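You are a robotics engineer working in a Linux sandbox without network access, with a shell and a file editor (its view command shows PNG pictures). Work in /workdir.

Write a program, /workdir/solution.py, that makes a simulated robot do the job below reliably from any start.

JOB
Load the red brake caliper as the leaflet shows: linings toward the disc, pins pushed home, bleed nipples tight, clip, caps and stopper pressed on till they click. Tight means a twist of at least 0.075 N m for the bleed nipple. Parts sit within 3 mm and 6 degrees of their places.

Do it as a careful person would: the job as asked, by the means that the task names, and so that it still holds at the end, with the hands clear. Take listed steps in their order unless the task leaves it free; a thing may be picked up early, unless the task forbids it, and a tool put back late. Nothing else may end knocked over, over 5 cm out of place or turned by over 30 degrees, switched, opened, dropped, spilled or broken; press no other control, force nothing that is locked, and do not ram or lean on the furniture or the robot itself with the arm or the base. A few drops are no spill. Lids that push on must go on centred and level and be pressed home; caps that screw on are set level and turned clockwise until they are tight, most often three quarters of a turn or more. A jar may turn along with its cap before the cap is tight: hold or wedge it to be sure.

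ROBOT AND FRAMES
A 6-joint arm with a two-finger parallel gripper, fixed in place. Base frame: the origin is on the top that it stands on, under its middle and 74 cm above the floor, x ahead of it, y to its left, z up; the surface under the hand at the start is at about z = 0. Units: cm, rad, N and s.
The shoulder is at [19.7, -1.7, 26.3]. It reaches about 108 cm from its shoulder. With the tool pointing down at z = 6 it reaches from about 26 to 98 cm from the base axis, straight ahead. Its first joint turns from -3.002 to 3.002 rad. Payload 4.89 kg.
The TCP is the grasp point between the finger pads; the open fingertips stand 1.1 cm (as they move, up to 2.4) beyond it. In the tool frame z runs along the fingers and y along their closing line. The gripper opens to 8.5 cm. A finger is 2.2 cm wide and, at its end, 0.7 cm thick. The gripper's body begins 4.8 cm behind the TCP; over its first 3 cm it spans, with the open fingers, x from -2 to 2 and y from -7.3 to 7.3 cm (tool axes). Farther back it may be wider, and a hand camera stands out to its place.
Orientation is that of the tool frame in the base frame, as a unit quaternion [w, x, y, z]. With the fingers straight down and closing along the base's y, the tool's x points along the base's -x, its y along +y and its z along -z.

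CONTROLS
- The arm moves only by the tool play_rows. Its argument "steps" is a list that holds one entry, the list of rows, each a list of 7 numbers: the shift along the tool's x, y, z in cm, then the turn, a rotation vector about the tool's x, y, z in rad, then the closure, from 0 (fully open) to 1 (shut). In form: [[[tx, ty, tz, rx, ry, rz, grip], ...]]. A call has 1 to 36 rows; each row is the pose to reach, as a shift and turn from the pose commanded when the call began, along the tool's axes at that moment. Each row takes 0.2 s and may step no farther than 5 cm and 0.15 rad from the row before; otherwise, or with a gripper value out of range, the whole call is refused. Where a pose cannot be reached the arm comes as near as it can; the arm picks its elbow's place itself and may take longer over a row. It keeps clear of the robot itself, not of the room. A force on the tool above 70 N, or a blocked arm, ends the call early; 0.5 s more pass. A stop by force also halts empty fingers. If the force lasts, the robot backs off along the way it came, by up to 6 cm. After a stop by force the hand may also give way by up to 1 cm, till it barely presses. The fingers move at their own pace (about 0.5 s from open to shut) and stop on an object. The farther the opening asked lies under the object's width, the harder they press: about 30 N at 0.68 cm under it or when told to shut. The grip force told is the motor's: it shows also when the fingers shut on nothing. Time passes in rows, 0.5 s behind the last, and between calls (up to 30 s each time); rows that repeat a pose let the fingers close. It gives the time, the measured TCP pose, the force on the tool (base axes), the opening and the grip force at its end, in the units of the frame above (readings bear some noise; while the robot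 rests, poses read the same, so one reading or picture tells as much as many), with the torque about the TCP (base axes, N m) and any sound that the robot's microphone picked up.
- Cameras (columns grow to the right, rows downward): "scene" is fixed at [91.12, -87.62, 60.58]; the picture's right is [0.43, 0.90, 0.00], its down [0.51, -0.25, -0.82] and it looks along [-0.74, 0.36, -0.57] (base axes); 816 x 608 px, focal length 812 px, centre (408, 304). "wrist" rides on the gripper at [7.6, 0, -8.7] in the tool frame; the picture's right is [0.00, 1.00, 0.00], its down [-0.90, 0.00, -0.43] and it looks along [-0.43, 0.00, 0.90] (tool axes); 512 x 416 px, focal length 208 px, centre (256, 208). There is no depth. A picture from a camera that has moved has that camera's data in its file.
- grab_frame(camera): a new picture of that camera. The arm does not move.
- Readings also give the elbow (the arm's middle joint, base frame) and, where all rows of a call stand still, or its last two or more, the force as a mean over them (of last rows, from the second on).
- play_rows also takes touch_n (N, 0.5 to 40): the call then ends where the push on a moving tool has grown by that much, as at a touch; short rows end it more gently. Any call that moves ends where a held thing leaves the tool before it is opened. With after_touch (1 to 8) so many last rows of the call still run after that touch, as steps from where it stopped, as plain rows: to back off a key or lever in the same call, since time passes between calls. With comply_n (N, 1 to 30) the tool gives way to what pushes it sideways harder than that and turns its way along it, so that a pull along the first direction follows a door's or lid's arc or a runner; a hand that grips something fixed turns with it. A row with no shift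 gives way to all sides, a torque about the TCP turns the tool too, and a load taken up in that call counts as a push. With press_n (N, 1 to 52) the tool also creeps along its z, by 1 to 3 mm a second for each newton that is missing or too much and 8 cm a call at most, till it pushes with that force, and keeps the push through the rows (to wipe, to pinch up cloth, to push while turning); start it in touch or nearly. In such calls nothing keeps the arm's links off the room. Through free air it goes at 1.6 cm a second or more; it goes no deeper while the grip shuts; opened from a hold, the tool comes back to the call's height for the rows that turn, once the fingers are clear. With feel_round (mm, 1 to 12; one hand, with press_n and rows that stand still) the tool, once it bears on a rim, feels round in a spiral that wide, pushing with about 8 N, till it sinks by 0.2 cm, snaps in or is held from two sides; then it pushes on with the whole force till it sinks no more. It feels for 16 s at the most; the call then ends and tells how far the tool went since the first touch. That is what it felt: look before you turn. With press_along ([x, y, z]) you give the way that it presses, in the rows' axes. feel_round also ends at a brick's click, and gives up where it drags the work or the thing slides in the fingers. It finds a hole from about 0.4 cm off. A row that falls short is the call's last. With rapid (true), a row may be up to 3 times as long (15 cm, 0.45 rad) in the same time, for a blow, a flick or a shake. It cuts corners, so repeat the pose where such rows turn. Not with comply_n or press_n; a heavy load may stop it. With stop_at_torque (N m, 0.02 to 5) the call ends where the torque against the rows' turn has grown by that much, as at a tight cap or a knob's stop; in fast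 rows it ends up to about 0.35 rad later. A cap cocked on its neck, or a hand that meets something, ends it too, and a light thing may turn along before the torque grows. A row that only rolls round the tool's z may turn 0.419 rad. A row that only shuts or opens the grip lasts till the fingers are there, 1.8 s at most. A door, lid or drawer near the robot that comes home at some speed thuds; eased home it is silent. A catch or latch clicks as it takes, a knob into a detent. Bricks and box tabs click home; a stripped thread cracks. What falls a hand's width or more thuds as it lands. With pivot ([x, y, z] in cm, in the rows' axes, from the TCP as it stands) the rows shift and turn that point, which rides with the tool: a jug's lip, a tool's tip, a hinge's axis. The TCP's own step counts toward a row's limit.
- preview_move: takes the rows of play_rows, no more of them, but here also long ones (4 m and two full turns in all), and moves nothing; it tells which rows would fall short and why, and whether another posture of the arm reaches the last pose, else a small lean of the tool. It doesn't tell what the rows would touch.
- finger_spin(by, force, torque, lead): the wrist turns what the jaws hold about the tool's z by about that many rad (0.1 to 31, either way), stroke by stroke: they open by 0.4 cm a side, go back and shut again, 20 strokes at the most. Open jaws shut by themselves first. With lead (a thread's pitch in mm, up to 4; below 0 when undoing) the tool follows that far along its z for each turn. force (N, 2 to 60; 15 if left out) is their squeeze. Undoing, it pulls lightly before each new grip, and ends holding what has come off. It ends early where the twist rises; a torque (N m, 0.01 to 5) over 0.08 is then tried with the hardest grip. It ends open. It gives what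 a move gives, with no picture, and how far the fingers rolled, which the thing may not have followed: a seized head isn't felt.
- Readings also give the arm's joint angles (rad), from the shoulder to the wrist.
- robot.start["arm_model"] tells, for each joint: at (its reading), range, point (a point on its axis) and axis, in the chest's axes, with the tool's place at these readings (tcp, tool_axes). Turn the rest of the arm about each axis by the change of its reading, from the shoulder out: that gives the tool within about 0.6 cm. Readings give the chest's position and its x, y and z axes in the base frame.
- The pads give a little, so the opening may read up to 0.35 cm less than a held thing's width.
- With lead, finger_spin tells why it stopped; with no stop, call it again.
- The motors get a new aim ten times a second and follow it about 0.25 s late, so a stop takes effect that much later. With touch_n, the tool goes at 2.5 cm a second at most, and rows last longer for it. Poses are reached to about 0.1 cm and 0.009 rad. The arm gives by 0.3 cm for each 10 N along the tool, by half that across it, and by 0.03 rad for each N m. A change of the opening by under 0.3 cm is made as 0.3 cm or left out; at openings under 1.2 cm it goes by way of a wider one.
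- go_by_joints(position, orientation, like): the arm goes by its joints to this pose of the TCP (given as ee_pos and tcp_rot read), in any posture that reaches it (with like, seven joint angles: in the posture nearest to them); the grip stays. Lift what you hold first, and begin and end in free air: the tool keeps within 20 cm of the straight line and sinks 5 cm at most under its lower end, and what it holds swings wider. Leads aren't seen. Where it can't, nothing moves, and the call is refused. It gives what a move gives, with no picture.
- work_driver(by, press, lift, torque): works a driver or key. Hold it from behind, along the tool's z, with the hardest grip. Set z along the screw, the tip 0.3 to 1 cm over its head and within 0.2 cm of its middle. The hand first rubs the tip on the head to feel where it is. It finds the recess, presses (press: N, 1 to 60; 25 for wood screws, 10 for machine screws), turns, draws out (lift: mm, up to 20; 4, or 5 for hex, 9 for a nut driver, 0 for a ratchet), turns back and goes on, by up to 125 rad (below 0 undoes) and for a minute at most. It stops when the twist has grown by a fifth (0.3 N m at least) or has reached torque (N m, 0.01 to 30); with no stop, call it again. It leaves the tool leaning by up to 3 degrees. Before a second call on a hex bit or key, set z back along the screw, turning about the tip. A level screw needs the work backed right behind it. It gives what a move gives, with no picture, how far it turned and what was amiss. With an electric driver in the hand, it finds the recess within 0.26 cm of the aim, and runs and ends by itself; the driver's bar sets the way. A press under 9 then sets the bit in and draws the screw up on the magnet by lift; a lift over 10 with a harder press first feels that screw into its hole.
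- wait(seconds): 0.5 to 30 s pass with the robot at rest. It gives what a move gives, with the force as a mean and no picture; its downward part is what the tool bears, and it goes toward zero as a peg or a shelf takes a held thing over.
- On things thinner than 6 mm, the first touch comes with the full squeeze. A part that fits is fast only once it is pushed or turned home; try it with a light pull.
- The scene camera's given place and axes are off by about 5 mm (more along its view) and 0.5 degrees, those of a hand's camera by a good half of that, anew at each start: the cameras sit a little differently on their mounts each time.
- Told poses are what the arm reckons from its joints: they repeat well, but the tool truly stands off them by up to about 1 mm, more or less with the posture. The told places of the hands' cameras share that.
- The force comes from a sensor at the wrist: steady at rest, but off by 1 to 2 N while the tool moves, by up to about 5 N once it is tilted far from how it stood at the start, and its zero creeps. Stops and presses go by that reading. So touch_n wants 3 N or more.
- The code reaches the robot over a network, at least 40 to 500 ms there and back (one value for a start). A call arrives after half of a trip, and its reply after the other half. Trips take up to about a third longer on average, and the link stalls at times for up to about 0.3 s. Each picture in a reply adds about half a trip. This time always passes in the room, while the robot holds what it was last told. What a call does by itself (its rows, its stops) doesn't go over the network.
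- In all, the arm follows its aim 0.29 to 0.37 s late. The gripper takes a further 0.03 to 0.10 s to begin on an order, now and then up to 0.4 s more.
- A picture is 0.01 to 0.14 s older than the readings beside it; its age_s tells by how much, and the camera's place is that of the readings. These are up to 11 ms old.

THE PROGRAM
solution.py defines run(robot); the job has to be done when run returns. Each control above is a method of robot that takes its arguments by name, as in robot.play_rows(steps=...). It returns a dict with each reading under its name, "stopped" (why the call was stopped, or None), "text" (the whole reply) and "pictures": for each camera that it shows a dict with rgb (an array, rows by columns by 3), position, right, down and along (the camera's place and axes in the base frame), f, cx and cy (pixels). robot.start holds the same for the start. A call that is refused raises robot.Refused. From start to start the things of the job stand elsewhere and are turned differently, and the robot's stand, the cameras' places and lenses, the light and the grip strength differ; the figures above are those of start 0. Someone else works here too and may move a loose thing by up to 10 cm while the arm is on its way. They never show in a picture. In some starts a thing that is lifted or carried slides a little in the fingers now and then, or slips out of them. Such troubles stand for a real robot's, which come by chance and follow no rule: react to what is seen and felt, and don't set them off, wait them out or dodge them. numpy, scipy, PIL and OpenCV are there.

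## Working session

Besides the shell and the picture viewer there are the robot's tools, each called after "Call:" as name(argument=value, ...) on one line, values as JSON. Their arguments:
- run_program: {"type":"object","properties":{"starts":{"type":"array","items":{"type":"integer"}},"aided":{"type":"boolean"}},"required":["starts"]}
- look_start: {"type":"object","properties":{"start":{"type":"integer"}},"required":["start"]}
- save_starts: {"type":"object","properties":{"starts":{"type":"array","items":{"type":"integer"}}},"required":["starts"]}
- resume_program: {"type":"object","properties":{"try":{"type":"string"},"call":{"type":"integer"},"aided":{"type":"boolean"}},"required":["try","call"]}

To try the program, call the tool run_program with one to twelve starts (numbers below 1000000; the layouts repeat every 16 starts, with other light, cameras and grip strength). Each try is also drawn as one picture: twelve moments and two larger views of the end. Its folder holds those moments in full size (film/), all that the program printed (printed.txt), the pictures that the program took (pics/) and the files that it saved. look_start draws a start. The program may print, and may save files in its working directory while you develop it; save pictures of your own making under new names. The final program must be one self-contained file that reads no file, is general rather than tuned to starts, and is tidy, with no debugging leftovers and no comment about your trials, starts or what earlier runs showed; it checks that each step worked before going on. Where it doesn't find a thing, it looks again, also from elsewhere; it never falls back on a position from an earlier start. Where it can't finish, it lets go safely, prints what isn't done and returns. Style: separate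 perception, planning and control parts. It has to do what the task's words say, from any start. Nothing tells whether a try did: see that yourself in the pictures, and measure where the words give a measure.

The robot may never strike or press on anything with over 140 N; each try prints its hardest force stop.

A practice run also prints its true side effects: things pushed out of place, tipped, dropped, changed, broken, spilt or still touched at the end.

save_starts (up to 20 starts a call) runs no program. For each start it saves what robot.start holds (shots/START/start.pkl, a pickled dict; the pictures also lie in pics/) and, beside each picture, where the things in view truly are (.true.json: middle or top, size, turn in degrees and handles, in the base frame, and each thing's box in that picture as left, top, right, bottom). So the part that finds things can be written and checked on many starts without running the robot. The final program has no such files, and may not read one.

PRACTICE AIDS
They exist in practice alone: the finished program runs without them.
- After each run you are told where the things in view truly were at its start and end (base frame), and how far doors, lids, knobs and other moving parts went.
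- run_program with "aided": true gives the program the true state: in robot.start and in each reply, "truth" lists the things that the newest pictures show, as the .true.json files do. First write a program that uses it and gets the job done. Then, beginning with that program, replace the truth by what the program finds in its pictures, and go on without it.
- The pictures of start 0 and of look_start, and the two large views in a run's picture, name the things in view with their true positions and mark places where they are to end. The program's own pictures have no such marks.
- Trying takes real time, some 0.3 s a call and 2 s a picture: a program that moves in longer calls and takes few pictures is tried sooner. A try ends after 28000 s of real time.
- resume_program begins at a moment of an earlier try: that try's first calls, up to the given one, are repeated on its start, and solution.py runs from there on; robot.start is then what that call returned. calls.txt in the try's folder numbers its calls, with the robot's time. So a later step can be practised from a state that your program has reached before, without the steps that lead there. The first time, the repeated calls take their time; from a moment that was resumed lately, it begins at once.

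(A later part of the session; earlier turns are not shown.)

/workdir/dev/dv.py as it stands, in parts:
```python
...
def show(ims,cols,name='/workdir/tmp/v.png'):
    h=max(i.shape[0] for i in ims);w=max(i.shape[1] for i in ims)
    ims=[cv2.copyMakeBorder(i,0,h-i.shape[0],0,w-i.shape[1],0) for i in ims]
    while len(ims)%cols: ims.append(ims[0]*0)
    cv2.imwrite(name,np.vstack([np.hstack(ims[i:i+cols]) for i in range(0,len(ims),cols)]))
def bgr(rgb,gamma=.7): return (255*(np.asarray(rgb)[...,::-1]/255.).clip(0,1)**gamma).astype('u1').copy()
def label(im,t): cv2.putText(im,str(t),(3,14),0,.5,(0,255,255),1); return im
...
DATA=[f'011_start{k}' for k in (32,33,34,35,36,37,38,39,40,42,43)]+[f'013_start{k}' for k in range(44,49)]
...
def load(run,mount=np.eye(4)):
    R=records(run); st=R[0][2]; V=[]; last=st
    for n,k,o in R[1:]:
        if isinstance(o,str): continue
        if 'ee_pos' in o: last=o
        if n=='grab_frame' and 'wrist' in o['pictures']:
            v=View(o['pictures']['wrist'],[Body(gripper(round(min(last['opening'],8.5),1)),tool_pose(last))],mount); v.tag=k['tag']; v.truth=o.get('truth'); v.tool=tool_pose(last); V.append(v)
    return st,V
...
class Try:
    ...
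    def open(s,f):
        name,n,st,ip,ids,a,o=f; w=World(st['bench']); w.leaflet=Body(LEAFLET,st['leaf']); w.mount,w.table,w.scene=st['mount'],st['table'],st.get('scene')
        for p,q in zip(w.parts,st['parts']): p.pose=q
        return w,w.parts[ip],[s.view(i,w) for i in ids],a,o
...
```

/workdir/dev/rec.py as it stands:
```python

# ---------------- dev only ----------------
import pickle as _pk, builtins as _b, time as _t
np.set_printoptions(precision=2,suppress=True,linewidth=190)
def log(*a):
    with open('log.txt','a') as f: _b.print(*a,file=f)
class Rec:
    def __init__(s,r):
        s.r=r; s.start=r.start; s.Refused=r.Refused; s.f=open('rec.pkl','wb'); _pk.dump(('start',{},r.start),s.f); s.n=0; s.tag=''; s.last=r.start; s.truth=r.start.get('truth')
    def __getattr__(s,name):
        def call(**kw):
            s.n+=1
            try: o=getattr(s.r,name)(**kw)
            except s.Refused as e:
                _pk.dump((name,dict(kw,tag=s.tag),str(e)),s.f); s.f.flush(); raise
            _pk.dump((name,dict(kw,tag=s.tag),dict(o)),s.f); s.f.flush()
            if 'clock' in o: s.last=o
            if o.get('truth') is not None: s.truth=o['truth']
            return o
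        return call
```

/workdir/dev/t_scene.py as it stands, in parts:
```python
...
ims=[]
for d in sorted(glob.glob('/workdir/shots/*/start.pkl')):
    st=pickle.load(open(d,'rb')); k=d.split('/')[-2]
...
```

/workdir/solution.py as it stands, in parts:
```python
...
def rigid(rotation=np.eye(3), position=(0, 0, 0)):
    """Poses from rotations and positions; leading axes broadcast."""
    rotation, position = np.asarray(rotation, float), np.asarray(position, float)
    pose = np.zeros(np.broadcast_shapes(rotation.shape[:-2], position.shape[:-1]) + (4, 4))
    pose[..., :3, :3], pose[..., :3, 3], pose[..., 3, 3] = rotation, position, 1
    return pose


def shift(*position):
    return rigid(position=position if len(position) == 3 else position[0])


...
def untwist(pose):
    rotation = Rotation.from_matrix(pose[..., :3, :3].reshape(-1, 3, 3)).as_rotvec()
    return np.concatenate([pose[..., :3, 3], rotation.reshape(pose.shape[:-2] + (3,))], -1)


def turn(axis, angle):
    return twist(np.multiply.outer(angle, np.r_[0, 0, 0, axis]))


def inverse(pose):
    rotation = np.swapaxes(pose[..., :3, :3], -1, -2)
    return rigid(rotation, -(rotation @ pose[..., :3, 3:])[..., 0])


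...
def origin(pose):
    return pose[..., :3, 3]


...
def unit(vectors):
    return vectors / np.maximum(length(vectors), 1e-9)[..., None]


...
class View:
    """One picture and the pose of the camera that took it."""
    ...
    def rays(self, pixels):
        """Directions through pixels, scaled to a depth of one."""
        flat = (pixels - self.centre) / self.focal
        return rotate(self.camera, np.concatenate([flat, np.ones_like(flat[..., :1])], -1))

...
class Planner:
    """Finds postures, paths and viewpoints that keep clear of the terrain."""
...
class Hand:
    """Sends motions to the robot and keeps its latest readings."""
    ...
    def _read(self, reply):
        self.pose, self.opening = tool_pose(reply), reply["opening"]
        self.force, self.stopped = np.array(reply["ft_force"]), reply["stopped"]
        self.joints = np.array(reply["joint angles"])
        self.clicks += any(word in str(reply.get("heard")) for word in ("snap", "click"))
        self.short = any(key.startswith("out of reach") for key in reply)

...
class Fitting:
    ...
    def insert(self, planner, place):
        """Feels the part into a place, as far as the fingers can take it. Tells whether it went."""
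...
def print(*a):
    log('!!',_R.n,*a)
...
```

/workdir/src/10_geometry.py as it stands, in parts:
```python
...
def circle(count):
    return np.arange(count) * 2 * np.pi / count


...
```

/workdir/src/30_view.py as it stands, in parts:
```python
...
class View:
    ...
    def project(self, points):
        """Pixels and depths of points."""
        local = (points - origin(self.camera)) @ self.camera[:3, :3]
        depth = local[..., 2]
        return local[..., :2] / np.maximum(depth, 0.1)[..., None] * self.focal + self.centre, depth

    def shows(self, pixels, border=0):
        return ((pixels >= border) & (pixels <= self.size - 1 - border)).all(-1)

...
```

View /workdir/tmp/v.png

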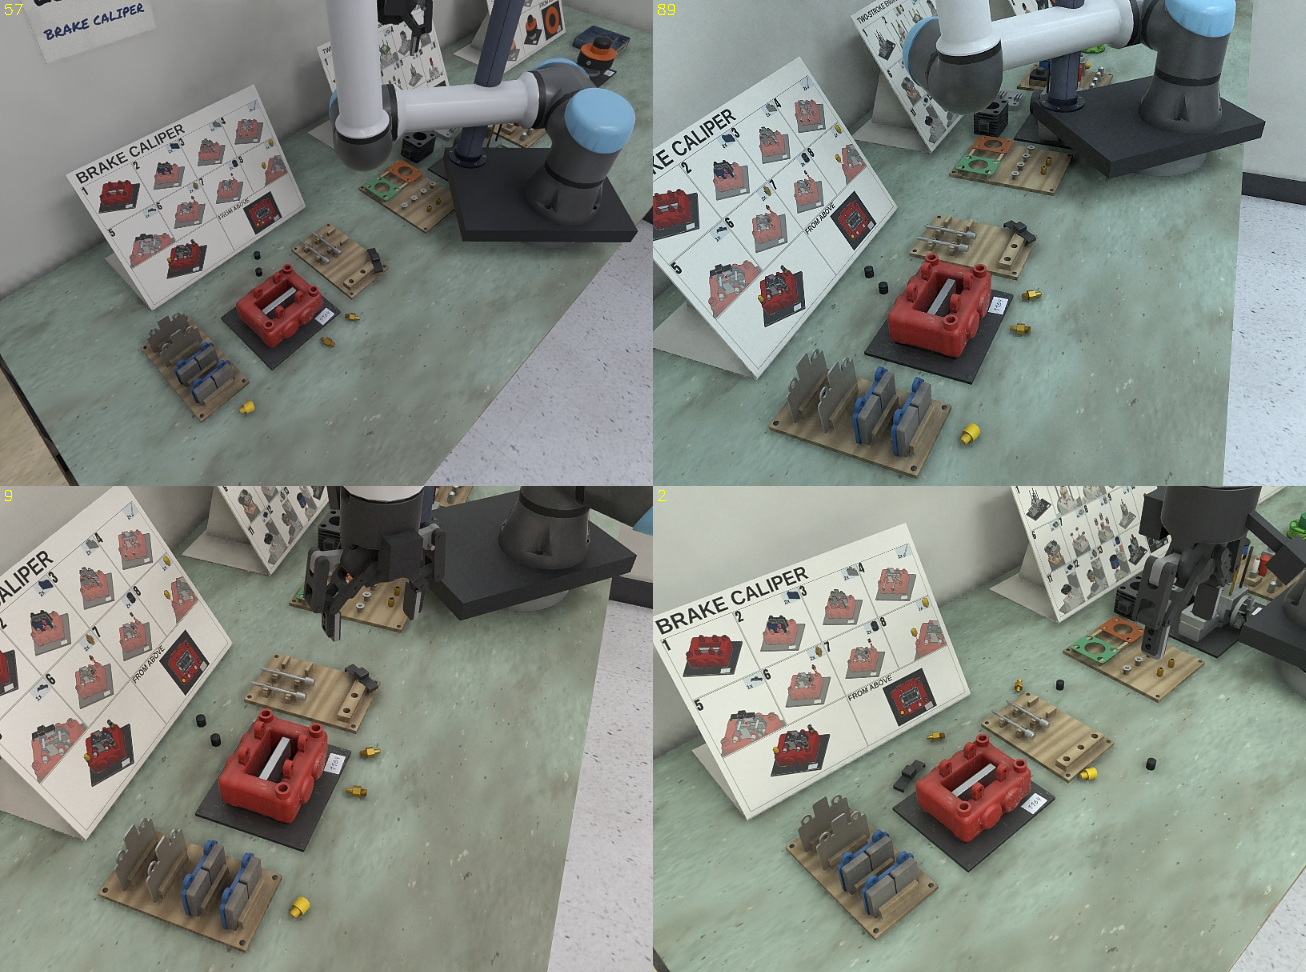

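```bash
cd /workdir/dev; cat > e7.py <<'E'
def run(robot):
    robot=Rec(robot); hand=Hand(robot); pl=Planner(robot.start); log(robot.start['joint angles'])
    m=robot.start['arm_model']; chest=np.array(robot.start['chest position'])
    def fk(q):
        T=np.eye(4)
        for a,p,d in zip(np.array(m['axis']),np.array(m['point'])+chest,q-np.array(m['at'])): T=T@shift(p)@turn(unit(a),d)@shift(-p)
        return T@rigid(Rotation.from_matrix(np.transpose(m['tool_axes'])).as_matrix(),m['tcp']+chest)
    q=np.array(robot.start['joint angles']); s=q[0]
    for a,b,c in ((s,-1.1,1.1),(2.3,-1.1,1.1),(2.3,-.3,1.1),(1.5,-.1,1.3),(0,-.1,1.5)):
        goal=np.array([a,b,0,c,b+c,1.57,q[6]])
        q0=np.array(robot.last['joint angles']); n=int(np.ceil(abs(goal-q0).max()/.4))
        for k in range(1,n+1):
            q=q0+(goal-q0)*k/n; t=fk(q)
            try:
                hand._read(robot.go_by_joints(position=origin(t).tolist(),orientation=np.roll(Rotation.from_matrix(t[:3,:3]).as_quat(),1).tolist(),like=q.tolist())); hand.aim=hand.pose; how='ok'
            except robot.Refused as e: how='NO '+str(e)[:150]
            log(q[[0,1,3]],np.array(robot.last['joint angles'])[[0,1,3]],hand.stopped,hand.pose[:3,3].round(0),how)
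E
cd ..; cat src/*.py dev/rec.py dev/e7.py > solution.py; cat > dev/_t.py <<'E'
from dv import *
for k,px in ((57,(584,200)),(89,((1062-653)/.8,108/.8))):
    s=pickle.load(open(f'/workdir/shots/{k}/start.pkl','rb')); v=View(s['pictures']['scene']); r=v.rays(np.array(px,float))
    for z in (4,8,10,12): print(k,origin(v.camera)+r*(z-v.camera[2,3])/r[2])
E
cd dev; python3 _t.py
```

```text
57 [-14.252 -13.863   4.   ]
57 [ -9.311 -15.662   8.   ]
57 [ -6.84  -16.562  10.   ]
57 [ -4.37  -17.462  12.   ]
89 [-16.556 -11.288   4.   ]
89 [ -9.456 -15.922   8.   ]
89 [ -5.906 -18.238  10.   ]
89 [ -2.356 -20.555  12.   ]
```

Call:
run_program(starts=[41,57])

```text
start 41: the program ran to its end; ended at 11 s after 15 calls; force stops 0; side effects: pressed on the robot itself with the arm or base; picture: runs/022_start41/film.png
truly, at the start (base frame, cm): caliper pad middle [45.2, -68.7, 4.0], turned 135.0 degrees; pad shim middle [38.2, -75.7, 4.6], turned 135.0 degrees; pad pin middle [11.5, -49.9, 2.3], turned 135.0 degrees; caliper pad middle [41.8, -72.1, 4.0], turned 135.0 degrees; pad shim middle [35.3, -78.6, 4.6], turned 135.0 degrees; pad pin middle [14.0, -52.4, 2.3], turned 135.0 degrees; spring clip middle [16.2, -39.3, 2.3], turned 13.0 degrees; bleed nipple middle [29.8, -44.4, 0.7], turned 167.0 degrees; bleed nipple middle [35.3, -49.3, 0.7], turned -32.0 degrees; dust cap middle [14.1, -64.8, 0.8], turned -88.0 degrees; dust cap middle [18.7, -63.9, 0.8], turned -37.0 degrees; port stopper middle [48.4, -63.0, 0.9], turned -61.0 degrees; base gasket middle [-6.7, -36.3, 1.9], turned 135.0 degrees; head gasket middle [-12.9, -30.1, 1.9], turned 135.0 degrees; thick washer middle [-3.0, -28.9, 2.0], turned 135.0 degrees; cylinder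 barrel middle [-22.5, -26.0, 2.7], turned 45.0 degrees
truly, at the end (base frame, cm): caliper pad middle [45.2, -68.7, 4.0], turned 135.0 degrees; pad shim middle [38.2, -75.7, 4.6], turned 135.0 degrees; pad pin middle [11.5, -49.9, 2.3], turned 135.0 degrees; caliper pad middle [41.8, -72.1, 4.0], turned 135.0 degrees; pad shim middle [35.3, -78.6, 4.6], turned 135.0 degrees; pad pin middle [14.0, -52.4, 2.3], turned 135.0 degrees; spring clip middle [16.2, -39.3, 2.3], turned 13.0 degrees; bleed nipple middle [29.8, -44.4, 0.7], turned 167.0 degrees; bleed nipple middle [35.3, -49.3, 0.7], turned -32.0 degrees; dust cap middle [14.1, -64.8, 0.8], turned -88.0 degrees; dust cap middle [18.7, -63.9, 0.8], turned -37.0 degrees; port stopper middle [48.4, -63.0, 0.9], turned -61.0 degrees

start 57: the program ran to its end; ended at 3 s after 16 calls; force stops 0; side effects: none; picture: runs/022_start57/film.png
truly, at the start (base frame, cm): caliper pad middle [45.2, -68.7, 4.0], turned 135.0 degrees; pad shim middle [38.2, -75.7, 4.6], turned 135.0 degrees; pad pin middle [11.5, -49.9, 2.3], turned 135.0 degrees; caliper pad middle [41.8, -72.1, 4.0], turned 135.0 degrees; pad shim middle [35.3, -78.6, 4.6], turned 135.0 degrees; pad pin middle [14.0, -52.4, 2.3], turned 135.0 degrees; spring clip middle [16.2, -39.3, 2.3], turned 13.0 degrees; bleed nipple middle [29.8, -44.4, 0.7], turned 167.0 degrees; bleed nipple middle [35.3, -49.3, 0.7], turned -32.0 degrees; dust cap middle [14.1, -64.8, 0.8], turned -88.0 degrees; dust cap middle [18.7, -63.9, 0.8], turned -37.0 degrees; port stopper middle [48.4, -63.0, 0.9], turned -61.0 degrees; base gasket middle [-6.7, -36.3, 1.9], turned 135.0 degrees; thick washer middle [-0.5, -31.5, 2.0], turned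 135.0 degrees; thick washer middle [-3.0, -28.9, 2.0], turned 135.0 degrees; head gasket middle [-12.9, -30.1, 1.9], turned 135.0 degrees
truly, at the end (base frame, cm): caliper pad middle [45.2, -68.7, 4.0], turned 135.0 degrees; pad shim middle [38.2, -75.7, 4.6], turned 135.0 degrees; pad pin middle [11.5, -49.9, 2.3], turned 135.0 degrees; caliper pad middle [41.8, -72.1, 4.0], turned 135.0 degrees; pad shim middle [35.3, -78.6, 4.6], turned 135.0 degrees; pad pin middle [14.0, -52.4, 2.3], turned 135.0 degrees; spring clip middle [16.2, -39.3, 2.3], turned 13.0 degrees; bleed nipple middle [29.8, -44.4, 0.7], turned 167.0 degrees; bleed nipple middle [35.3, -49.3, 0.7], turned -32.0 degrees; dust cap middle [14.1, -64.8, 0.8], turned -88.0 degrees; dust cap middle [18.7, -63.9, 0.8], turned -37.0 degrees; port stopper middle [48.4, -63.0, 0.9], turned -61.0 degrees
```

```bash
cd /workdir; cut -c1-230 runs/022_start41/log.txt; cut -c1-230 runs/022_start57/log.txt | head -7; grep -h "side effects" runs/015_start*/calls.txt runs/015_start*/printed.txt | head -3
```

```text
[1.424, -1.632, 0.0, 1.463, -0.168, 1.571, 1.422]
[ 1.42 -1.37  1.28] [ 1.42 -1.37  1.28] None [-12. -33.  50.] ok
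[ 1.42 -1.1   1.1 ] [ 1.42 -1.37  1.28] None [-12. -33.  50.] NO it found no way there; nothing moved
[ 1.72 -1.28  1.22] [ 1.42 -1.37  1.28] None [-12. -33.  50.] NO it found no way there; nothing moved
[ 2.01 -1.19  1.16] [ 1.42 -1.37  1.28] None [-12. -33.  50.] NO it found no way there; nothing moved
[ 2.3 -1.1  1.1] [ 1.42 -1.37  1.28] None [-12. -33.  50.] NO it found no way there; nothing moved
[ 1.72 -1.01  1.22] [ 1.42 -1.37  1.28] None [-12. -33.  50.] NO it found no way there; nothing moved
[ 2.01 -0.66  1.16] [ 1.42 -1.37  1.28] None [-12. -33.  50.] NO it found no way there; nothing moved
[ 2.3 -0.3  1.1] [ 1.42 -1.37  1.28] None [-12. -33.  50.] NO it found no way there; nothing moved
[ 1.44 -1.05  1.29] [ 1.42 -1.37  1.28] None [-12. -33.  50.] NO it found no way there; nothing moved
[ 1.46 -0.73  1.29] [ 1.42 -1.37  1.28] None [-12. -33.  50.] NO it found no way there; nothing moved
[ 1.48 -0.42  1.3 ] [ 1.42 -1.37  1.28] None [-12. -33.  50.] NO it found no way there; nothing moved
[ 1.5 -0.1  1.3] [ 0.51 -0.55  1.12] the arm was blocked; the commanded pose is now the measured one [-1. 24. 73.] ok
[ 0.34 -0.4   1.25] [ 0.34 -0.4   1.24] None [19. 26. 68.] ok
[ 0.17 -0.25  1.37] [ 0.16 -0.25  1.37] None [36. 23. 60.] ok
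[ 0.  -0.1  1.5] [-0.  -0.1  1.5] None [50. 13. 51.] ok
[1.642, -1.634, 0.0, 1.503, -0.134, 1.571, 1.641]
[ 1.64 -1.37  1.3 ] [ 1.64 -1.37  1.3 ] None [ -5. -35.  50.] ok
[ 1.64 -1.1   1.1 ] [ 1.64 -1.37  1.3 ] None [ -5. -35.  50.] NO it found no way there; nothing moved
[ 1.97 -1.23  1.2 ] [ 1.64 -1.37  1.3 ] None [ -5. -35.  50.] NO it found no way there; nothing moved
[ 2.3 -1.1  1.1] [ 1.64 -1.37  1.3 ] None [ -5. -35.  50.] NO it found no way there; nothing moved
[ 1.86 -1.01  1.24] [ 1.64 -1.37  1.3 ] None [ -5. -35.  50.] NO it found no way there; nothing moved
[ 2.08 -0.66  1.17] [ 1.64 -1.37  1.3 ] None [ -5. -35.  50.] NO it found no way there; nothing moved
```

View /workdir/runs/022_start41/film.png

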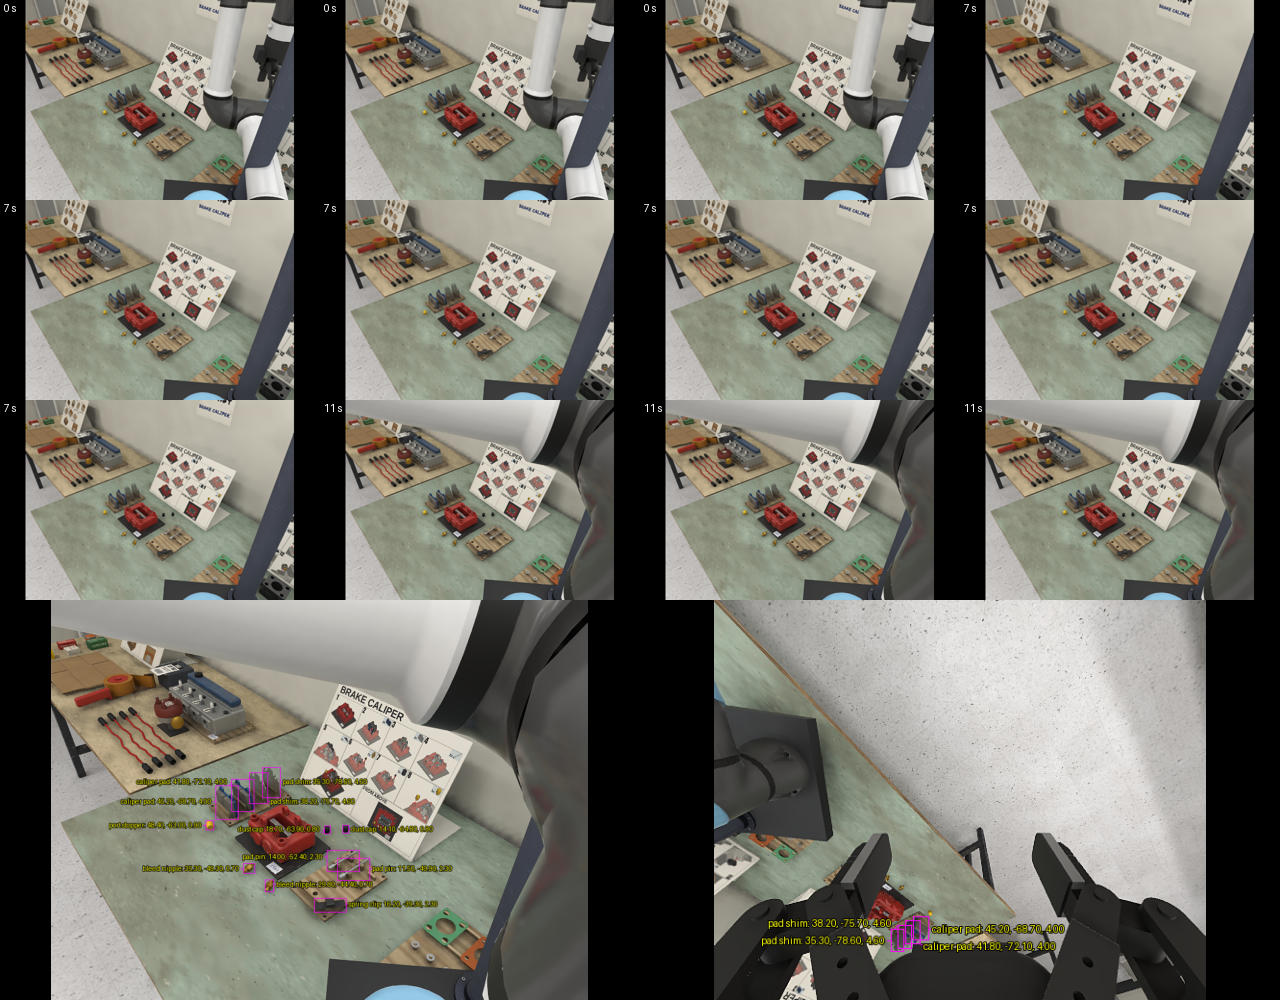

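```bash
cd /workdir/dev; cat > _t.py <<'E'
from dv import *
ims=[]
S=[]
for f in sorted(glob.glob('/workdir/shots/*/start.pkl')):
    s=pickle.load(open(f,'rb')); v=View(s['pictures']['scene'])
    z=np.arange(8,110,2.); P=np.c_[0*z-9.4,0*z-15.8,z]; px,d=v.project(P); ok=v.shows(px)&(d>5)
    if ok.any(): S.append((z[ok].max(),f.split('/')[-2],v))
S.sort(key=lambda s:-s[0]); print([(a,b) for a,b,_ in S[:12]])
W=[]
for run in DATA[:11]+['021_start0','021_start7']:
    st,V=load(run)
    for v in V:
        px,d=v.project(P); ok=v.shows(px)&(d>5)
        if ok.any(): W.append((z[ok].max(),run,v))
W.sort(key=lambda s:-s[0]); print([(a,b) for a,b,_ in W[:6]])
for a,k,v in S[:3]+W[:3]:
    im=bgr(v.rgb,.8); px,d=v.project(P)
    for q,h in zip(px,z):
        if v.shows(q): cv2.circle(im,tuple(q.astype(int)),2,(0,255,255),-1); h%10==0 and cv2.putText(im,str(int(h)),tuple(q.astype(int)),0,.6,(0,255,0),2)
    ims.append(label(cv2.resize(im,(440,340)),k))
show(ims,3)
E
python3 _t.py
```

```text
[(np.float64(54.0), '14'), (np.float64(46.0), '1'), (np.float64(44.0), '57'), (np.float64(40.0), '7'), (np.float64(38.0), '12'), (np.float64(38.0), '48'), (np.float64(38.0), '62'), (np.float64(36.0), '76'), (np.float64(34.0), '55'), (np.float64(30.0), '53'), (np.float64(30.0), '60'), (np.float64(30.0), '64')]
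[(np.float64(8.0), '021_start7'), (np.float64(8.0), '021_start7'), (np.float64(8.0), '021_start7')]
```

View /workdir/tmp/v.png

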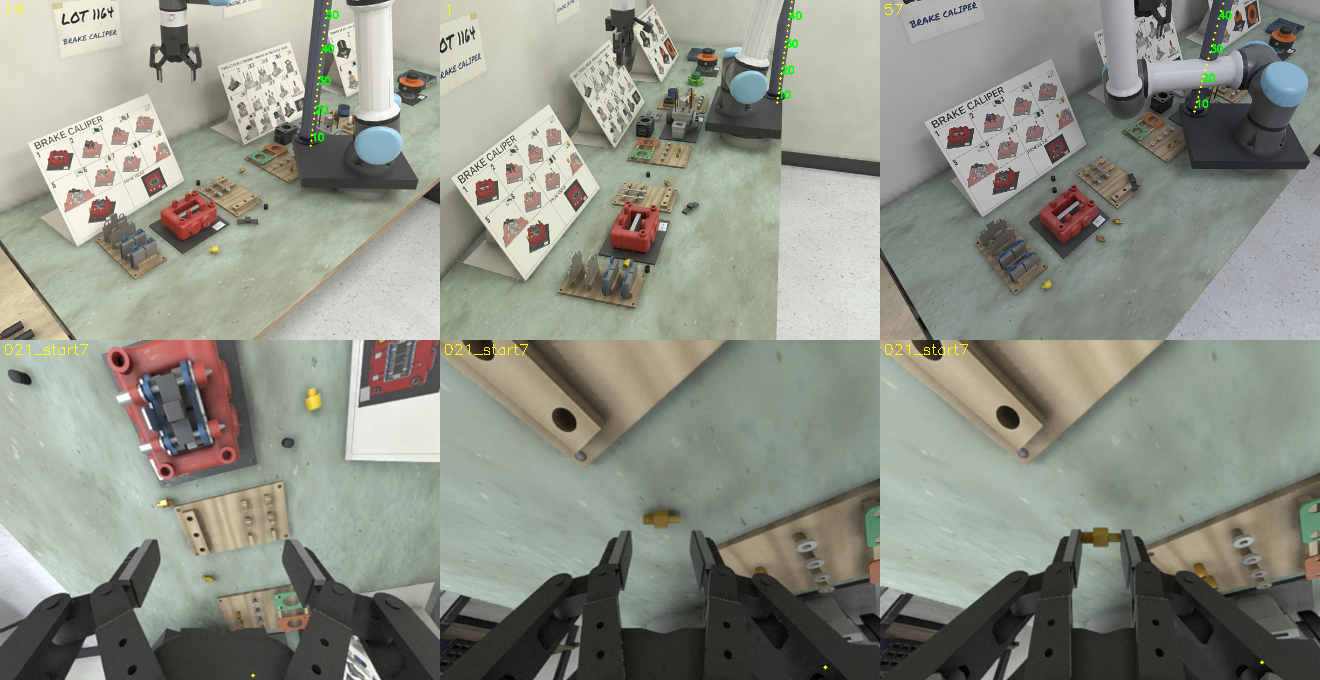

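```bash
cd /workdir/dev; cat > e9.py <<'E'
def run(robot):
    robot=Rec(robot); hand=Hand(robot); log(robot.start['joint angles'])
    m=robot.start['arm_model']; chest=np.array(robot.start['chest position'])
    def fk(q):
        T=np.eye(4)
        for a,p,d in zip(np.array(m['axis']),np.array(m['point'])+chest,np.insert(q,2,0)-np.array(m['at'])): T=T@shift(p)@turn(unit(a),d)@shift(-p)
        return T@rigid(Rotation.from_matrix(np.transpose(m['tool_axes'])).as_matrix(),m['tcp']+chest)
    q0=np.delete(robot.start['joint angles'],2); s=q0[0]; w=q0[5]
    def probe(*stops):
        S=np.array([q0]+[list(x)+[w]*(6-len(x)) for x in stops]); L=np.r_[0,np.cumsum(abs(np.diff(S,axis=0)).max(1))]; t=np.linspace(0,L[-1],37)[1:]
        Q=np.array([np.interp(t,L,c) for c in S.T]).T; P=np.array([fk(q) for q in Q])
        try: o=robot.preview_move(steps=[[r+[0] for r in untwist(inverse(hand.pose)@P).tolist()]])
        except robot.Refused as e: log(stops,'refused',e); return
        f=o.get('would fall short')
        if f is None: log(np.round(stops,2).tolist(),'OK'); return
        i=int(f[f.index('(row ')+5:].split(':')[0])-1
        log(np.round(stops,2).tolist(),'FAIL',Q[i][:5],origin(P[i]).round(0),f[f.index('(row '):][:80])
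    a=list(q0[1:5])
    probe([2.9]+a); probe([0]+a)
    for a in ([-1.2,.9,-.3,1.57],[-.9,.4,-.5,1.57]):
        probe([s]+a,[2.9]+a); probe([s]+a,[0]+a)
    for up in (0,.8,1.57,2.4,3.1):
      for q5 in (1.57,.6,2.5):
        probe([s,-1.2,.4,-.8,1.57],[s,-1.2,.4,-.8+up,q5],[s,-.3,.4,.1+up,q5])
E
cd ..; cat src/*.py dev/rec.py dev/e9.py > solution.py
```

```text
(no output)
```

Call:
run_program(starts=[57], aided=true)

```text
start 57: the program ran to its end; ended at 2 s after 21 calls; force stops 0; side effects: none; picture: runs/023_start57/film.png
truly, at the start (base frame, cm): caliper pad middle [45.2, -68.7, 4.0], turned 135.0 degrees; pad shim middle [38.2, -75.7, 4.6], turned 135.0 degrees; pad pin middle [11.5, -49.9, 2.3], turned 135.0 degrees; caliper pad middle [41.8, -72.1, 4.0], turned 135.0 degrees; pad shim middle [35.3, -78.6, 4.6], turned 135.0 degrees; pad pin middle [14.0, -52.4, 2.3], turned 135.0 degrees; spring clip middle [16.2, -39.3, 2.3], turned 13.0 degrees; bleed nipple middle [29.8, -44.4, 0.7], turned 167.0 degrees; bleed nipple middle [35.3, -49.3, 0.7], turned -32.0 degrees; dust cap middle [14.1, -64.8, 0.8], turned -88.0 degrees; dust cap middle [18.7, -63.9, 0.8], turned -37.0 degrees; port stopper middle [48.4, -63.0, 0.9], turned -61.0 degrees; base gasket middle [-6.7, -36.3, 1.9], turned 135.0 degrees; thick washer middle [-0.5, -31.5, 2.0], turned 135.0 degrees; thick washer middle [-3.0, -28.9, 2.0], turned 135.0 degrees; head gasket middle [-12.9, -30.1, 1.9], turned 135.0 degrees
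truly, at the end (base frame, cm): caliper pad middle [45.2, -68.7, 4.0], turned 135.0 degrees; pad shim middle [38.2, -75.7, 4.6], turned 135.0 degrees; pad pin middle [11.5, -49.9, 2.3], turned 135.0 degrees; caliper pad middle [41.8, -72.1, 4.0], turned 135.0 degrees; pad shim middle [35.3, -78.6, 4.6], turned 135.0 degrees; pad pin middle [14.0, -52.4, 2.3], turned 135.0 degrees; spring clip middle [16.2, -39.3, 2.3], turned 13.0 degrees; bleed nipple middle [29.8, -44.4, 0.7], turned 167.0 degrees; bleed nipple middle [35.3, -49.3, 0.7], turned -32.0 degrees; dust cap middle [14.1, -64.8, 0.8], turned -88.0 degrees; dust cap middle [18.7, -63.9, 0.8], turned -37.0 degrees; port stopper middle [48.4, -63.0, 0.9], turned -61.0 degrees; base gasket middle [-6.7, -36.3, 1.9], turned 135.0 degrees; thick washer middle [-0.5, -31.5, 2.0], turned 135.0 degrees; thick washer middle [-3.0, -28.9, 2.0], turned 135.0 degrees; head gasket middle [-12.9, -30.1, 1.9], turned 135.0 degrees
```

```bash
cd /workdir; sed -E 's/ +/ /g; s/the arm would meet the robot.s body/BODY/' runs/023_start57/log.txt | cut -c1-230
```

```text
[1.642, -1.634, 0.0, 1.503, -0.134, 1.571, 1.641]
[[2.9, -1.63, 1.5, -0.13, 1.57]] FAIL [ 1.75 -1.63 1.5 -0.13 1.57] [ -1. -39. 38.] (row 3: BODY; short by 0.3 cm and 0.017 rad; anot
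[[0.0, -1.63, 1.5, -0.13, 1.57]] FAIL [ 1.6 -1.63 1.5 -0.13 1.57] [ -6. -38. 38.] (row 1: BODY; short by 1.7 cm and 0.035 rad; anot
[[1.64, -1.2, 0.9, -0.3, 1.57], [2.9, -1.2, 0.9, -0.3, 1.57]] FAIL [ 1.76 -1.2 0.9 -0.3 1.57] [ 1. -43. 55.] (row 14: BODY; short by 0.6 cm and 0.017 rad; ano
[[1.64, -1.2, 0.9, -0.3, 1.57], [0.0, -1.2, 0.9, -0.3, 1.57]] FAIL [ 1.62 -1.2 0.9 -0.3 1.57] [ -5. -42. 55.] (row 10: BODY; short by 1.1 cm and 0.017 rad; ano
[[1.64, -0.9, 0.4, -0.5, 1.57], [2.9, -0.9, 0.4, -0.5, 1.57]] FAIL [ 1.85 -0.9 0.4 -0.5 1.57] [ 5. -44. 63.] (row 20: BODY; short by 2.1 cm and 0.052 rad; ano
[[1.64, -0.9, 0.4, -0.5, 1.57], [0.0, -0.9, 0.4, -0.5, 1.57]] FAIL [ 1.6 -0.9 0.4 -0.5 1.57] [ -6. -42. 63.] (row 15: BODY; short by 1.7 cm and 0.035 rad; ano
[[1.64, -1.2, 0.4, -0.8, 1.57], [1.64, -1.2, 0.4, -0.8, 1.57], [1.64, -0.3, 0.4, 0.1, 1.57]] FAIL [ 1.64 -0.69 0.4 -0.29 1.57] [ -5. -29. 72.] (row 29: BODY; short by 2.2 cm and 0.0 rad; no cl
[[1.64, -1.2, 0.4, -0.8, 1.57], [1.64, -1.2, 0.4, -0.8, 0.6], [1.64, -0.3, 0.4, 0.1, 0.6]] FAIL [ 1.64 -0.71 0.4 -0.31 0.6 ] [-25. -32. 82.] (row 31: BODY; short by 0.6 cm and 0.0 rad; anoth
[[1.64, -1.2, 0.4, -0.8, 1.57], [1.64, -1.2, 0.4, -0.8, 2.5], [1.64, -0.3, 0.4, 0.1, 2.5]] FAIL [ 1.64 -1.2 0.4 -0.8 2.01] [ 7. -58. 47.] (row 19: BODY; short by 2.2 cm and 0.087 rad; no 
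[[1.64, -1.2, 0.4, -0.8, 1.57], [1.64, -1.2, 0.4, 0.0, 1.57], [1.64, -0.3, 0.4, 0.9, 1.57]] FAIL [ 1.64 -0.85 0.4 0.35 1.57] [ -6. -25. 80.] (row 29: BODY; short by 3.8 cm and 0.0 rad; no cl
[[1.64, -1.2, 0.4, -0.8, 1.57], [1.64, -1.2, 0.4, 0.0, 0.6], [1.64, -0.3, 0.4, 0.9, 0.6]] FAIL [ 1.64 -0.71 0.4 0.49 0.6 ] [-26. -25. 93.] (row 31: BODY; short by 0.4 cm and 0.0 rad; no cl
[[1.64, -1.2, 0.4, -0.8, 1.57], [1.64, -1.2, 0.4, 0.0, 2.5], [1.64, -0.3, 0.4, 0.9, 2.5]] FAIL [ 1.64 -1.2 0.4 -0.56 1.85] [ 3. -53. 49.] (row 17: BODY; short by 0.7 cm and 0.035 rad; no 
[[1.64, -1.2, 0.4, -0.8, 1.57], [1.64, -1.2, 0.4, 0.77, 1.57], [1.64, -0.3, 0.4, 1.67, 1.57]] FAIL [ 1.64 -0.7 0.4 1.27 1.57] [ -6. -15. 106.] (row 32: BODY; short by 1.5 cm and 0.0 rad; no cl
[[1.64, -1.2, 0.4, -0.8, 1.57], [1.64, -1.2, 0.4, 0.77, 0.6], [1.64, -0.3, 0.4, 1.67, 0.6]] FAIL [ 1.64 -0.7 0.4 1.27 0.6 ] [-26. -27. 106.] (row 32: BODY; short by 1.5 cm and 0.0 rad; no cl
[[1.64, -1.2, 0.4, -0.8, 1.57], [1.64, -1.2, 0.4, 0.77, 2.5], [1.64, -0.3, 0.4, 1.67, 2.5]] FAIL [ 1.64 -1.2 0.4 -0.22 1.92] [ 4. -47. 56.] (row 17: BODY; short by 1.5 cm and 0.052 rad; no 
[[1.64, -1.2, 0.4, -0.8, 1.57], [1.64, -1.2, 0.4, 1.6, 1.57], [1.64, -0.3, 0.4, 2.5, 1.57]] FAIL [ 1.64 -0.67 0.4 2.13 1.57] [ -5. -29. 122.] (row 33: BODY; short by 3.5 cm and 0.0 rad; no cl
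[[1.64, -1.2, 0.4, -0.8, 1.57], [1.64, -1.2, 0.4, 1.6, 0.6], [1.64, -0.3, 0.4, 2.5, 0.6]] FAIL [ 1.64 -0.67 0.4 2.13 0.6 ] [-25. -37. 114.] (row 33: BODY; short by 3.5 cm and 0.0 rad; anoth
[[1.64, -1.2, 0.4, -0.8, 1.57], [1.64, -1.2, 0.4, 1.6, 2.5], [1.64, -0.3, 0.4, 2.5, 2.5]] FAIL [ 1.64 -0.67 0.4 2.13 2.5 ] [ 14. -34. 115.] (row 33: BODY; short by 3.5 cm and 0.0 rad; anoth
[[1.64, -1.2, 0.4, -0.8, 1.57], [1.64, -1.2, 0.4, 2.3, 1.57], [1.64, -0.3, 0.4, 3.2, 1.57]] FAIL [ 1.64 -0.58 0.4 2.92 1.57] [ -5. -40. 125.] (row 34: BODY; short by 10.5 cm and 0.0 rad; anot
[[1.64, -1.2, 0.4, -0.8, 1.57], [1.64, -1.2, 0.4, 2.3, 0.6], [1.64, -0.3, 0.4, 3.2, 0.6]] FAIL [ 1.64 -0.58 0.4 2.92 0.6 ] [-24. -42. 114.] (row 34: BODY; short by 10.5 cm and 0.0 rad; anot
[[1.64, -1.2, 0.4, -0.8, 1.57], [1.64, -1.2, 0.4, 2.3, 2.5], [1.64, -0.3, 0.4, 3.2, 2.5]] FAIL [ 1.64 -0.58 0.4 2.92 2.5 ] [ 15. -39. 115.] (row 34: BODY; short by 10.4 cm and 0.0 rad; anot
```

```bash
cd /workdir/dev; python3 - <<'E'
s=open('e7.py').read()
s=s.replace("((s,-1.1,1.1),(2.3,-1.1,1.1),(2.3,-.3,1.1),(1.5,-.1,1.3),(0,-.1,1.5))","((s,-1.25,.95),(0,-1.25,.95),(0,-.1,1.5))")
s=s.replace("hand.pose[:3,3].round(0),how)","hand.pose[:3,3].round(0),how)\n            if hand.stopped or (how!='ok' and k>1): return")
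open('e7.py','w').write(s)
E
cd ..; cat src/*.py dev/rec.py dev/e7.py > solution.py
```

```text
(no output)
```

Call:
run_program(starts=[41,57], aided=true)

```text
start 41: the program ran to its end; ended at 18 s after 11 calls; force stops 0; side effects: none; picture: runs/024_start41/film.png
truly, at the start (base frame, cm): caliper pad middle [45.2, -68.7, 4.0], turned 135.0 degrees; pad shim middle [38.2, -75.7, 4.6], turned 135.0 degrees; pad pin middle [11.5, -49.9, 2.3], turned 135.0 degrees; caliper pad middle [41.8, -72.1, 4.0], turned 135.0 degrees; pad shim middle [35.3, -78.6, 4.6], turned 135.0 degrees; pad pin middle [14.0, -52.4, 2.3], turned 135.0 degrees; spring clip middle [16.2, -39.3, 2.3], turned 13.0 degrees; bleed nipple middle [29.8, -44.4, 0.7], turned 167.0 degrees; bleed nipple middle [35.3, -49.3, 0.7], turned -32.0 degrees; dust cap middle [14.1, -64.8, 0.8], turned -88.0 degrees; dust cap middle [18.7, -63.9, 0.8], turned -37.0 degrees; port stopper middle [48.4, -63.0, 0.9], turned -61.0 degrees; base gasket middle [-6.7, -36.3, 1.9], turned 135.0 degrees; head gasket middle [-12.9, -30.1, 1.9], turned 135.0 degrees; thick washer middle [-3.0, -28.9, 2.0], turned 135.0 degrees; cylinder barrel middle [-22.5, -26.0, 2.7], turned 45.0 degrees
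truly, at the end (base frame, cm): caliper pad middle [45.2, -68.7, 4.0], turned 135.0 degrees; pad shim middle [38.2, -75.7, 4.6], turned 135.0 degrees; pad pin middle [11.5, -49.9, 2.3], turned 135.0 degrees; caliper pad middle [41.8, -72.1, 4.0], turned 135.0 degrees; pad shim middle [35.3, -78.6, 4.6], turned 135.0 degrees; pad pin middle [14.0, -52.4, 2.3], turned 135.0 degrees; spring clip middle [16.2, -39.3, 2.3], turned 13.0 degrees; bleed nipple middle [29.8, -44.4, 0.7], turned 167.0 degrees; bleed nipple middle [35.3, -49.3, 0.7], turned -32.0 degrees; dust cap middle [14.1, -64.8, 0.8], turned -88.0 degrees; dust cap middle [18.7, -63.9, 0.8], turned -37.0 degrees; port stopper middle [48.4, -63.0, 0.9], turned -61.0 degrees

start 57: the program ran to its end; ended at 3 s after 4 calls; force stops 0; side effects: none; picture: runs/024_start57/film.png
truly, at the start (base frame, cm): caliper pad middle [45.2, -68.7, 4.0], turned 135.0 degrees; pad shim middle [38.2, -75.7, 4.6], turned 135.0 degrees; pad pin middle [11.5, -49.9, 2.3], turned 135.0 degrees; caliper pad middle [41.8, -72.1, 4.0], turned 135.0 degrees; pad shim middle [35.3, -78.6, 4.6], turned 135.0 degrees; pad pin middle [14.0, -52.4, 2.3], turned 135.0 degrees; spring clip middle [16.2, -39.3, 2.3], turned 13.0 degrees; bleed nipple middle [29.8, -44.4, 0.7], turned 167.0 degrees; bleed nipple middle [35.3, -49.3, 0.7], turned -32.0 degrees; dust cap middle [14.1, -64.8, 0.8], turned -88.0 degrees; dust cap middle [18.7, -63.9, 0.8], turned -37.0 degrees; port stopper middle [48.4, -63.0, 0.9], turned -61.0 degrees; base gasket middle [-6.7, -36.3, 1.9], turned 135.0 degrees; thick washer middle [-0.5, -31.5, 2.0], turned 135.0 degrees; thick washer middle [-3.0, -28.9, 2.0],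 turned 135.0 degrees; head gasket middle [-12.9, -30.1, 1.9], turned 135.0 degrees
truly, at the end (base frame, cm): caliper pad middle [45.2, -68.7, 4.0], turned 135.0 degrees; pad shim middle [38.2, -75.7, 4.6], turned 135.0 degrees; pad pin middle [11.5, -49.9, 2.3], turned 135.0 degrees; caliper pad middle [41.8, -72.1, 4.0], turned 135.0 degrees; pad shim middle [35.3, -78.6, 4.6], turned 135.0 degrees; pad pin middle [14.0, -52.4, 2.3], turned 135.0 degrees; spring clip middle [16.2, -39.3, 2.3], turned 13.0 degrees; bleed nipple middle [29.8, -44.4, 0.7], turned 167.0 degrees; bleed nipple middle [35.3, -49.3, 0.7], turned -32.0 degrees; dust cap middle [14.1, -64.8, 0.8], turned -88.0 degrees; dust cap middle [18.7, -63.9, 0.8], turned -37.0 degrees; port stopper middle [48.4, -63.0, 0.9], turned -61.0 degrees
```

```bash
cd /workdir; cut -c1-200 runs/024_start41/log.txt runs/024_start57/log.txt
```

```text
[1.424, -1.632, 0.0, 1.463, -0.168, 1.571, 1.422]
[ 1.42 -1.44  1.21] [ 1.42 -1.44  1.2 ] None [-13. -39.  46.] ok
[ 1.42 -1.25  0.95] [ 1.42 -1.25  0.95] None [-13. -40.  53.] ok
[ 1.07 -1.25  0.95] [ 1.07 -1.25  0.95] None [-26. -30.  53.] ok
[ 0.71 -1.25  0.95] [ 0.71 -1.25  0.95] None [-35. -17.  53.] ok
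[ 0.36 -1.25  0.95] [ 0.35 -1.25  0.95] None [-38.  -2.  53.] ok
[ 0.   -1.25  0.95] [ 0.   -1.25  0.95] None [-36.  13.  53.] ok
[ 0.   -1.02  1.06] [ 0.   -1.02  1.06] None [-19.  13.  63.] ok
[ 0.   -0.79  1.17] [ 0.01 -0.79  1.17] None [ 0. 13. 68.] ok
[ 0.   -0.56  1.28] [ 0.   -0.56  1.28] None [19. 13. 68.] ok
[ 0.   -0.33  1.39] [ 0.   -0.33  1.39] None [36. 13. 61.] ok
[ 0.  -0.1  1.5] [ 0.  -0.1  1.5] None [50. 13. 51.] ok
[1.642, -1.634, 0.0, 1.503, -0.134, 1.571, 1.641]
[ 1.64 -1.44  1.23] [ 1.64 -1.44  1.23] None [ -4. -41.  46.] ok
[ 1.64 -1.25  0.95] [ 1.64 -1.25  0.95] None [ -4. -43.  53.] ok
[ 1.31 -1.25  0.95] [ 1.64 -1.25  0.95] None [ -4. -43.  53.] NO it found no way there; nothing moved
[ 0.99 -1.25  0.95] [ 1.64 -1.25  0.95] None [ -4. -43.  53.] NO it found no way there; nothing moved
```

```bash
cd /workdir/dev; python3 - <<'E'
s=open('e9.py').read()
s=s[:s.index('    def probe')]+'''    def full(c): return np.array([s+.025*c[0],q0[1]+.05*c[1],np.clip(q0[2]-.075*c[1],.25,3),0,1.57,w])
    def pose(c):
        q=full(c); q[3]=q[1]+q[2]; return fk(q)
    seen={(0,0):[]}; todo=[(0,0)]; tried=set(); n=0
    while todo and n<260:
        c=todo.pop(0)
        for d in ((1,0),(-1,0),(0,1),(0,-1)):
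            nxt=(c[0]+d[0],c[1]+d[1])
            if nxt in seen or nxt[1]<0 or (nxt,d) in tried: continue
            tried.add((nxt,d)); path=seen[c]; path=path[len(path)%2::2][:-1]+path[-1:] if len(path)>24 else path
            ray=[(c[0]+k*d[0],c[1]+k*d[1]) for k in range(1,min(12,36-len(path))+1)]; ray=[r for r in ray if r[1]>=0]
            if not ray: continue
            n+=1; o=robot.preview_move(steps=[[r+[0] for r in untwist(inverse(hand.pose)@np.array([pose(x) for x in path+ray])).tolist()]]); f=o.get('would fall short')
            good=len(ray) if f is None else int(f[f.index('(row ')+5:].split(':')[0])-1-len(path)
            for k in range(max(good,0)):
                if ray[k] not in seen: seen[ray[k]]=path+ray[:k+1]; todo.append(ray[k])
    log(n,len(todo))
    for j in sorted({c[1] for c in seen}): r=[c[0] for c in seen if c[1]==j]; log('%.2f: %.2f..%.2f'%(q0[1]+.05*j,s+.025*min(r),s+.025*max(r)))
'''
open('e9.py','w').write(s)
E
cd ..; cat src/*.py dev/rec.py dev/e9.py > solution.py
```

```text
(no output)
```

Call:
run_program(starts=[57], aided=true)

```text
start 57: the program ran to its end; ended at 9 s after 98 calls; force stops 0; side effects: none; picture: runs/025_start57/film.png
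truly, at the start (base frame, cm): caliper pad middle [45.2, -68.7, 4.0], turned 135.0 degrees; pad shim middle [38.2, -75.7, 4.6], turned 135.0 degrees; pad pin middle [11.5, -49.9, 2.3], turned 135.0 degrees; caliper pad middle [41.8, -72.1, 4.0], turned 135.0 degrees; pad shim middle [35.3, -78.6, 4.6], turned 135.0 degrees; pad pin middle [14.0, -52.4, 2.3], turned 135.0 degrees; spring clip middle [16.2, -39.3, 2.3], turned 13.0 degrees; bleed nipple middle [29.8, -44.4, 0.7], turned 167.0 degrees; bleed nipple middle [35.3, -49.3, 0.7], turned -32.0 degrees; dust cap middle [14.1, -64.8, 0.8], turned -88.0 degrees; dust cap middle [18.7, -63.9, 0.8], turned -37.0 degrees; port stopper middle [48.4, -63.0, 0.9], turned -61.0 degrees; base gasket middle [-6.7, -36.3, 1.9], turned 135.0 degrees; thick washer middle [-0.5, -31.5, 2.0], turned 135.0 degrees; thick washer middle [-3.0, -28.9, 2.0], turned 135.0 degrees; head gasket middle [-12.9, -30.1, 1.9], turned 135.0 degrees
truly, at the end (base frame, cm): caliper pad middle [45.2, -68.7, 4.0], turned 135.0 degrees; pad shim middle [38.2, -75.7, 4.6], turned 135.0 degrees; pad pin middle [11.5, -49.9, 2.3], turned 135.0 degrees; caliper pad middle [41.8, -72.1, 4.0], turned 135.0 degrees; pad shim middle [35.3, -78.6, 4.6], turned 135.0 degrees; pad pin middle [14.0, -52.4, 2.3], turned 135.0 degrees; spring clip middle [16.2, -39.3, 2.3], turned 13.0 degrees; bleed nipple middle [29.8, -44.4, 0.7], turned 167.0 degrees; bleed nipple middle [35.3, -49.3, 0.7], turned -32.0 degrees; dust cap middle [14.1, -64.8, 0.8], turned -88.0 degrees; dust cap middle [18.7, -63.9, 0.8], turned -37.0 degrees; port stopper middle [48.4, -63.0, 0.9], turned -61.0 degrees; base gasket middle [-6.7, -36.3, 1.9], turned 135.0 degrees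; thick washer middle [-0.5, -31.5, 2.0], turned 135.0 degrees; thick washer middle [-3.0, -28.9, 2.0], turned 135.0 degrees; head gasket middle [-12.9, -30.1, 1.9], turned 135.0 degrees
```

```bash
cd /workdir; cat runs/025_start57/log.txt | tr '\n' ';'; tail -3 runs/025_start57/printed.txt
```

```text
[1.642, -1.634, 0.0, 1.503, -0.134, 1.571, 1.641];98 0;-1.63: 1.64..1.74;-1.58: 1.64..1.74;-1.53: 1.64..1.74;-1.48: 1.64..1.72;-1.43: 1.64..1.74;-1.38: 1.64..1.74;-1.33: 1.64..1.74;-1.28: 1.64..1.74;-1.23: 1.64..1.74;-1.18: 1.64..1.74;-1.13: 1.64..1.77;-1.08: 1.64..1.77;-1.03: 1.64..1.77;-0.98: 1.64..1.79;-0.93: 1.64..1.79;-0.88: 1.64..1.79;-0.83: 1.64..1.82;-0.78: 1.64..1.82;-0.73: 1.64..1.84;-0.68: 1.72..1.87;-0.63: 1.79..1.87;-0.58: 1.87..1.89;
```

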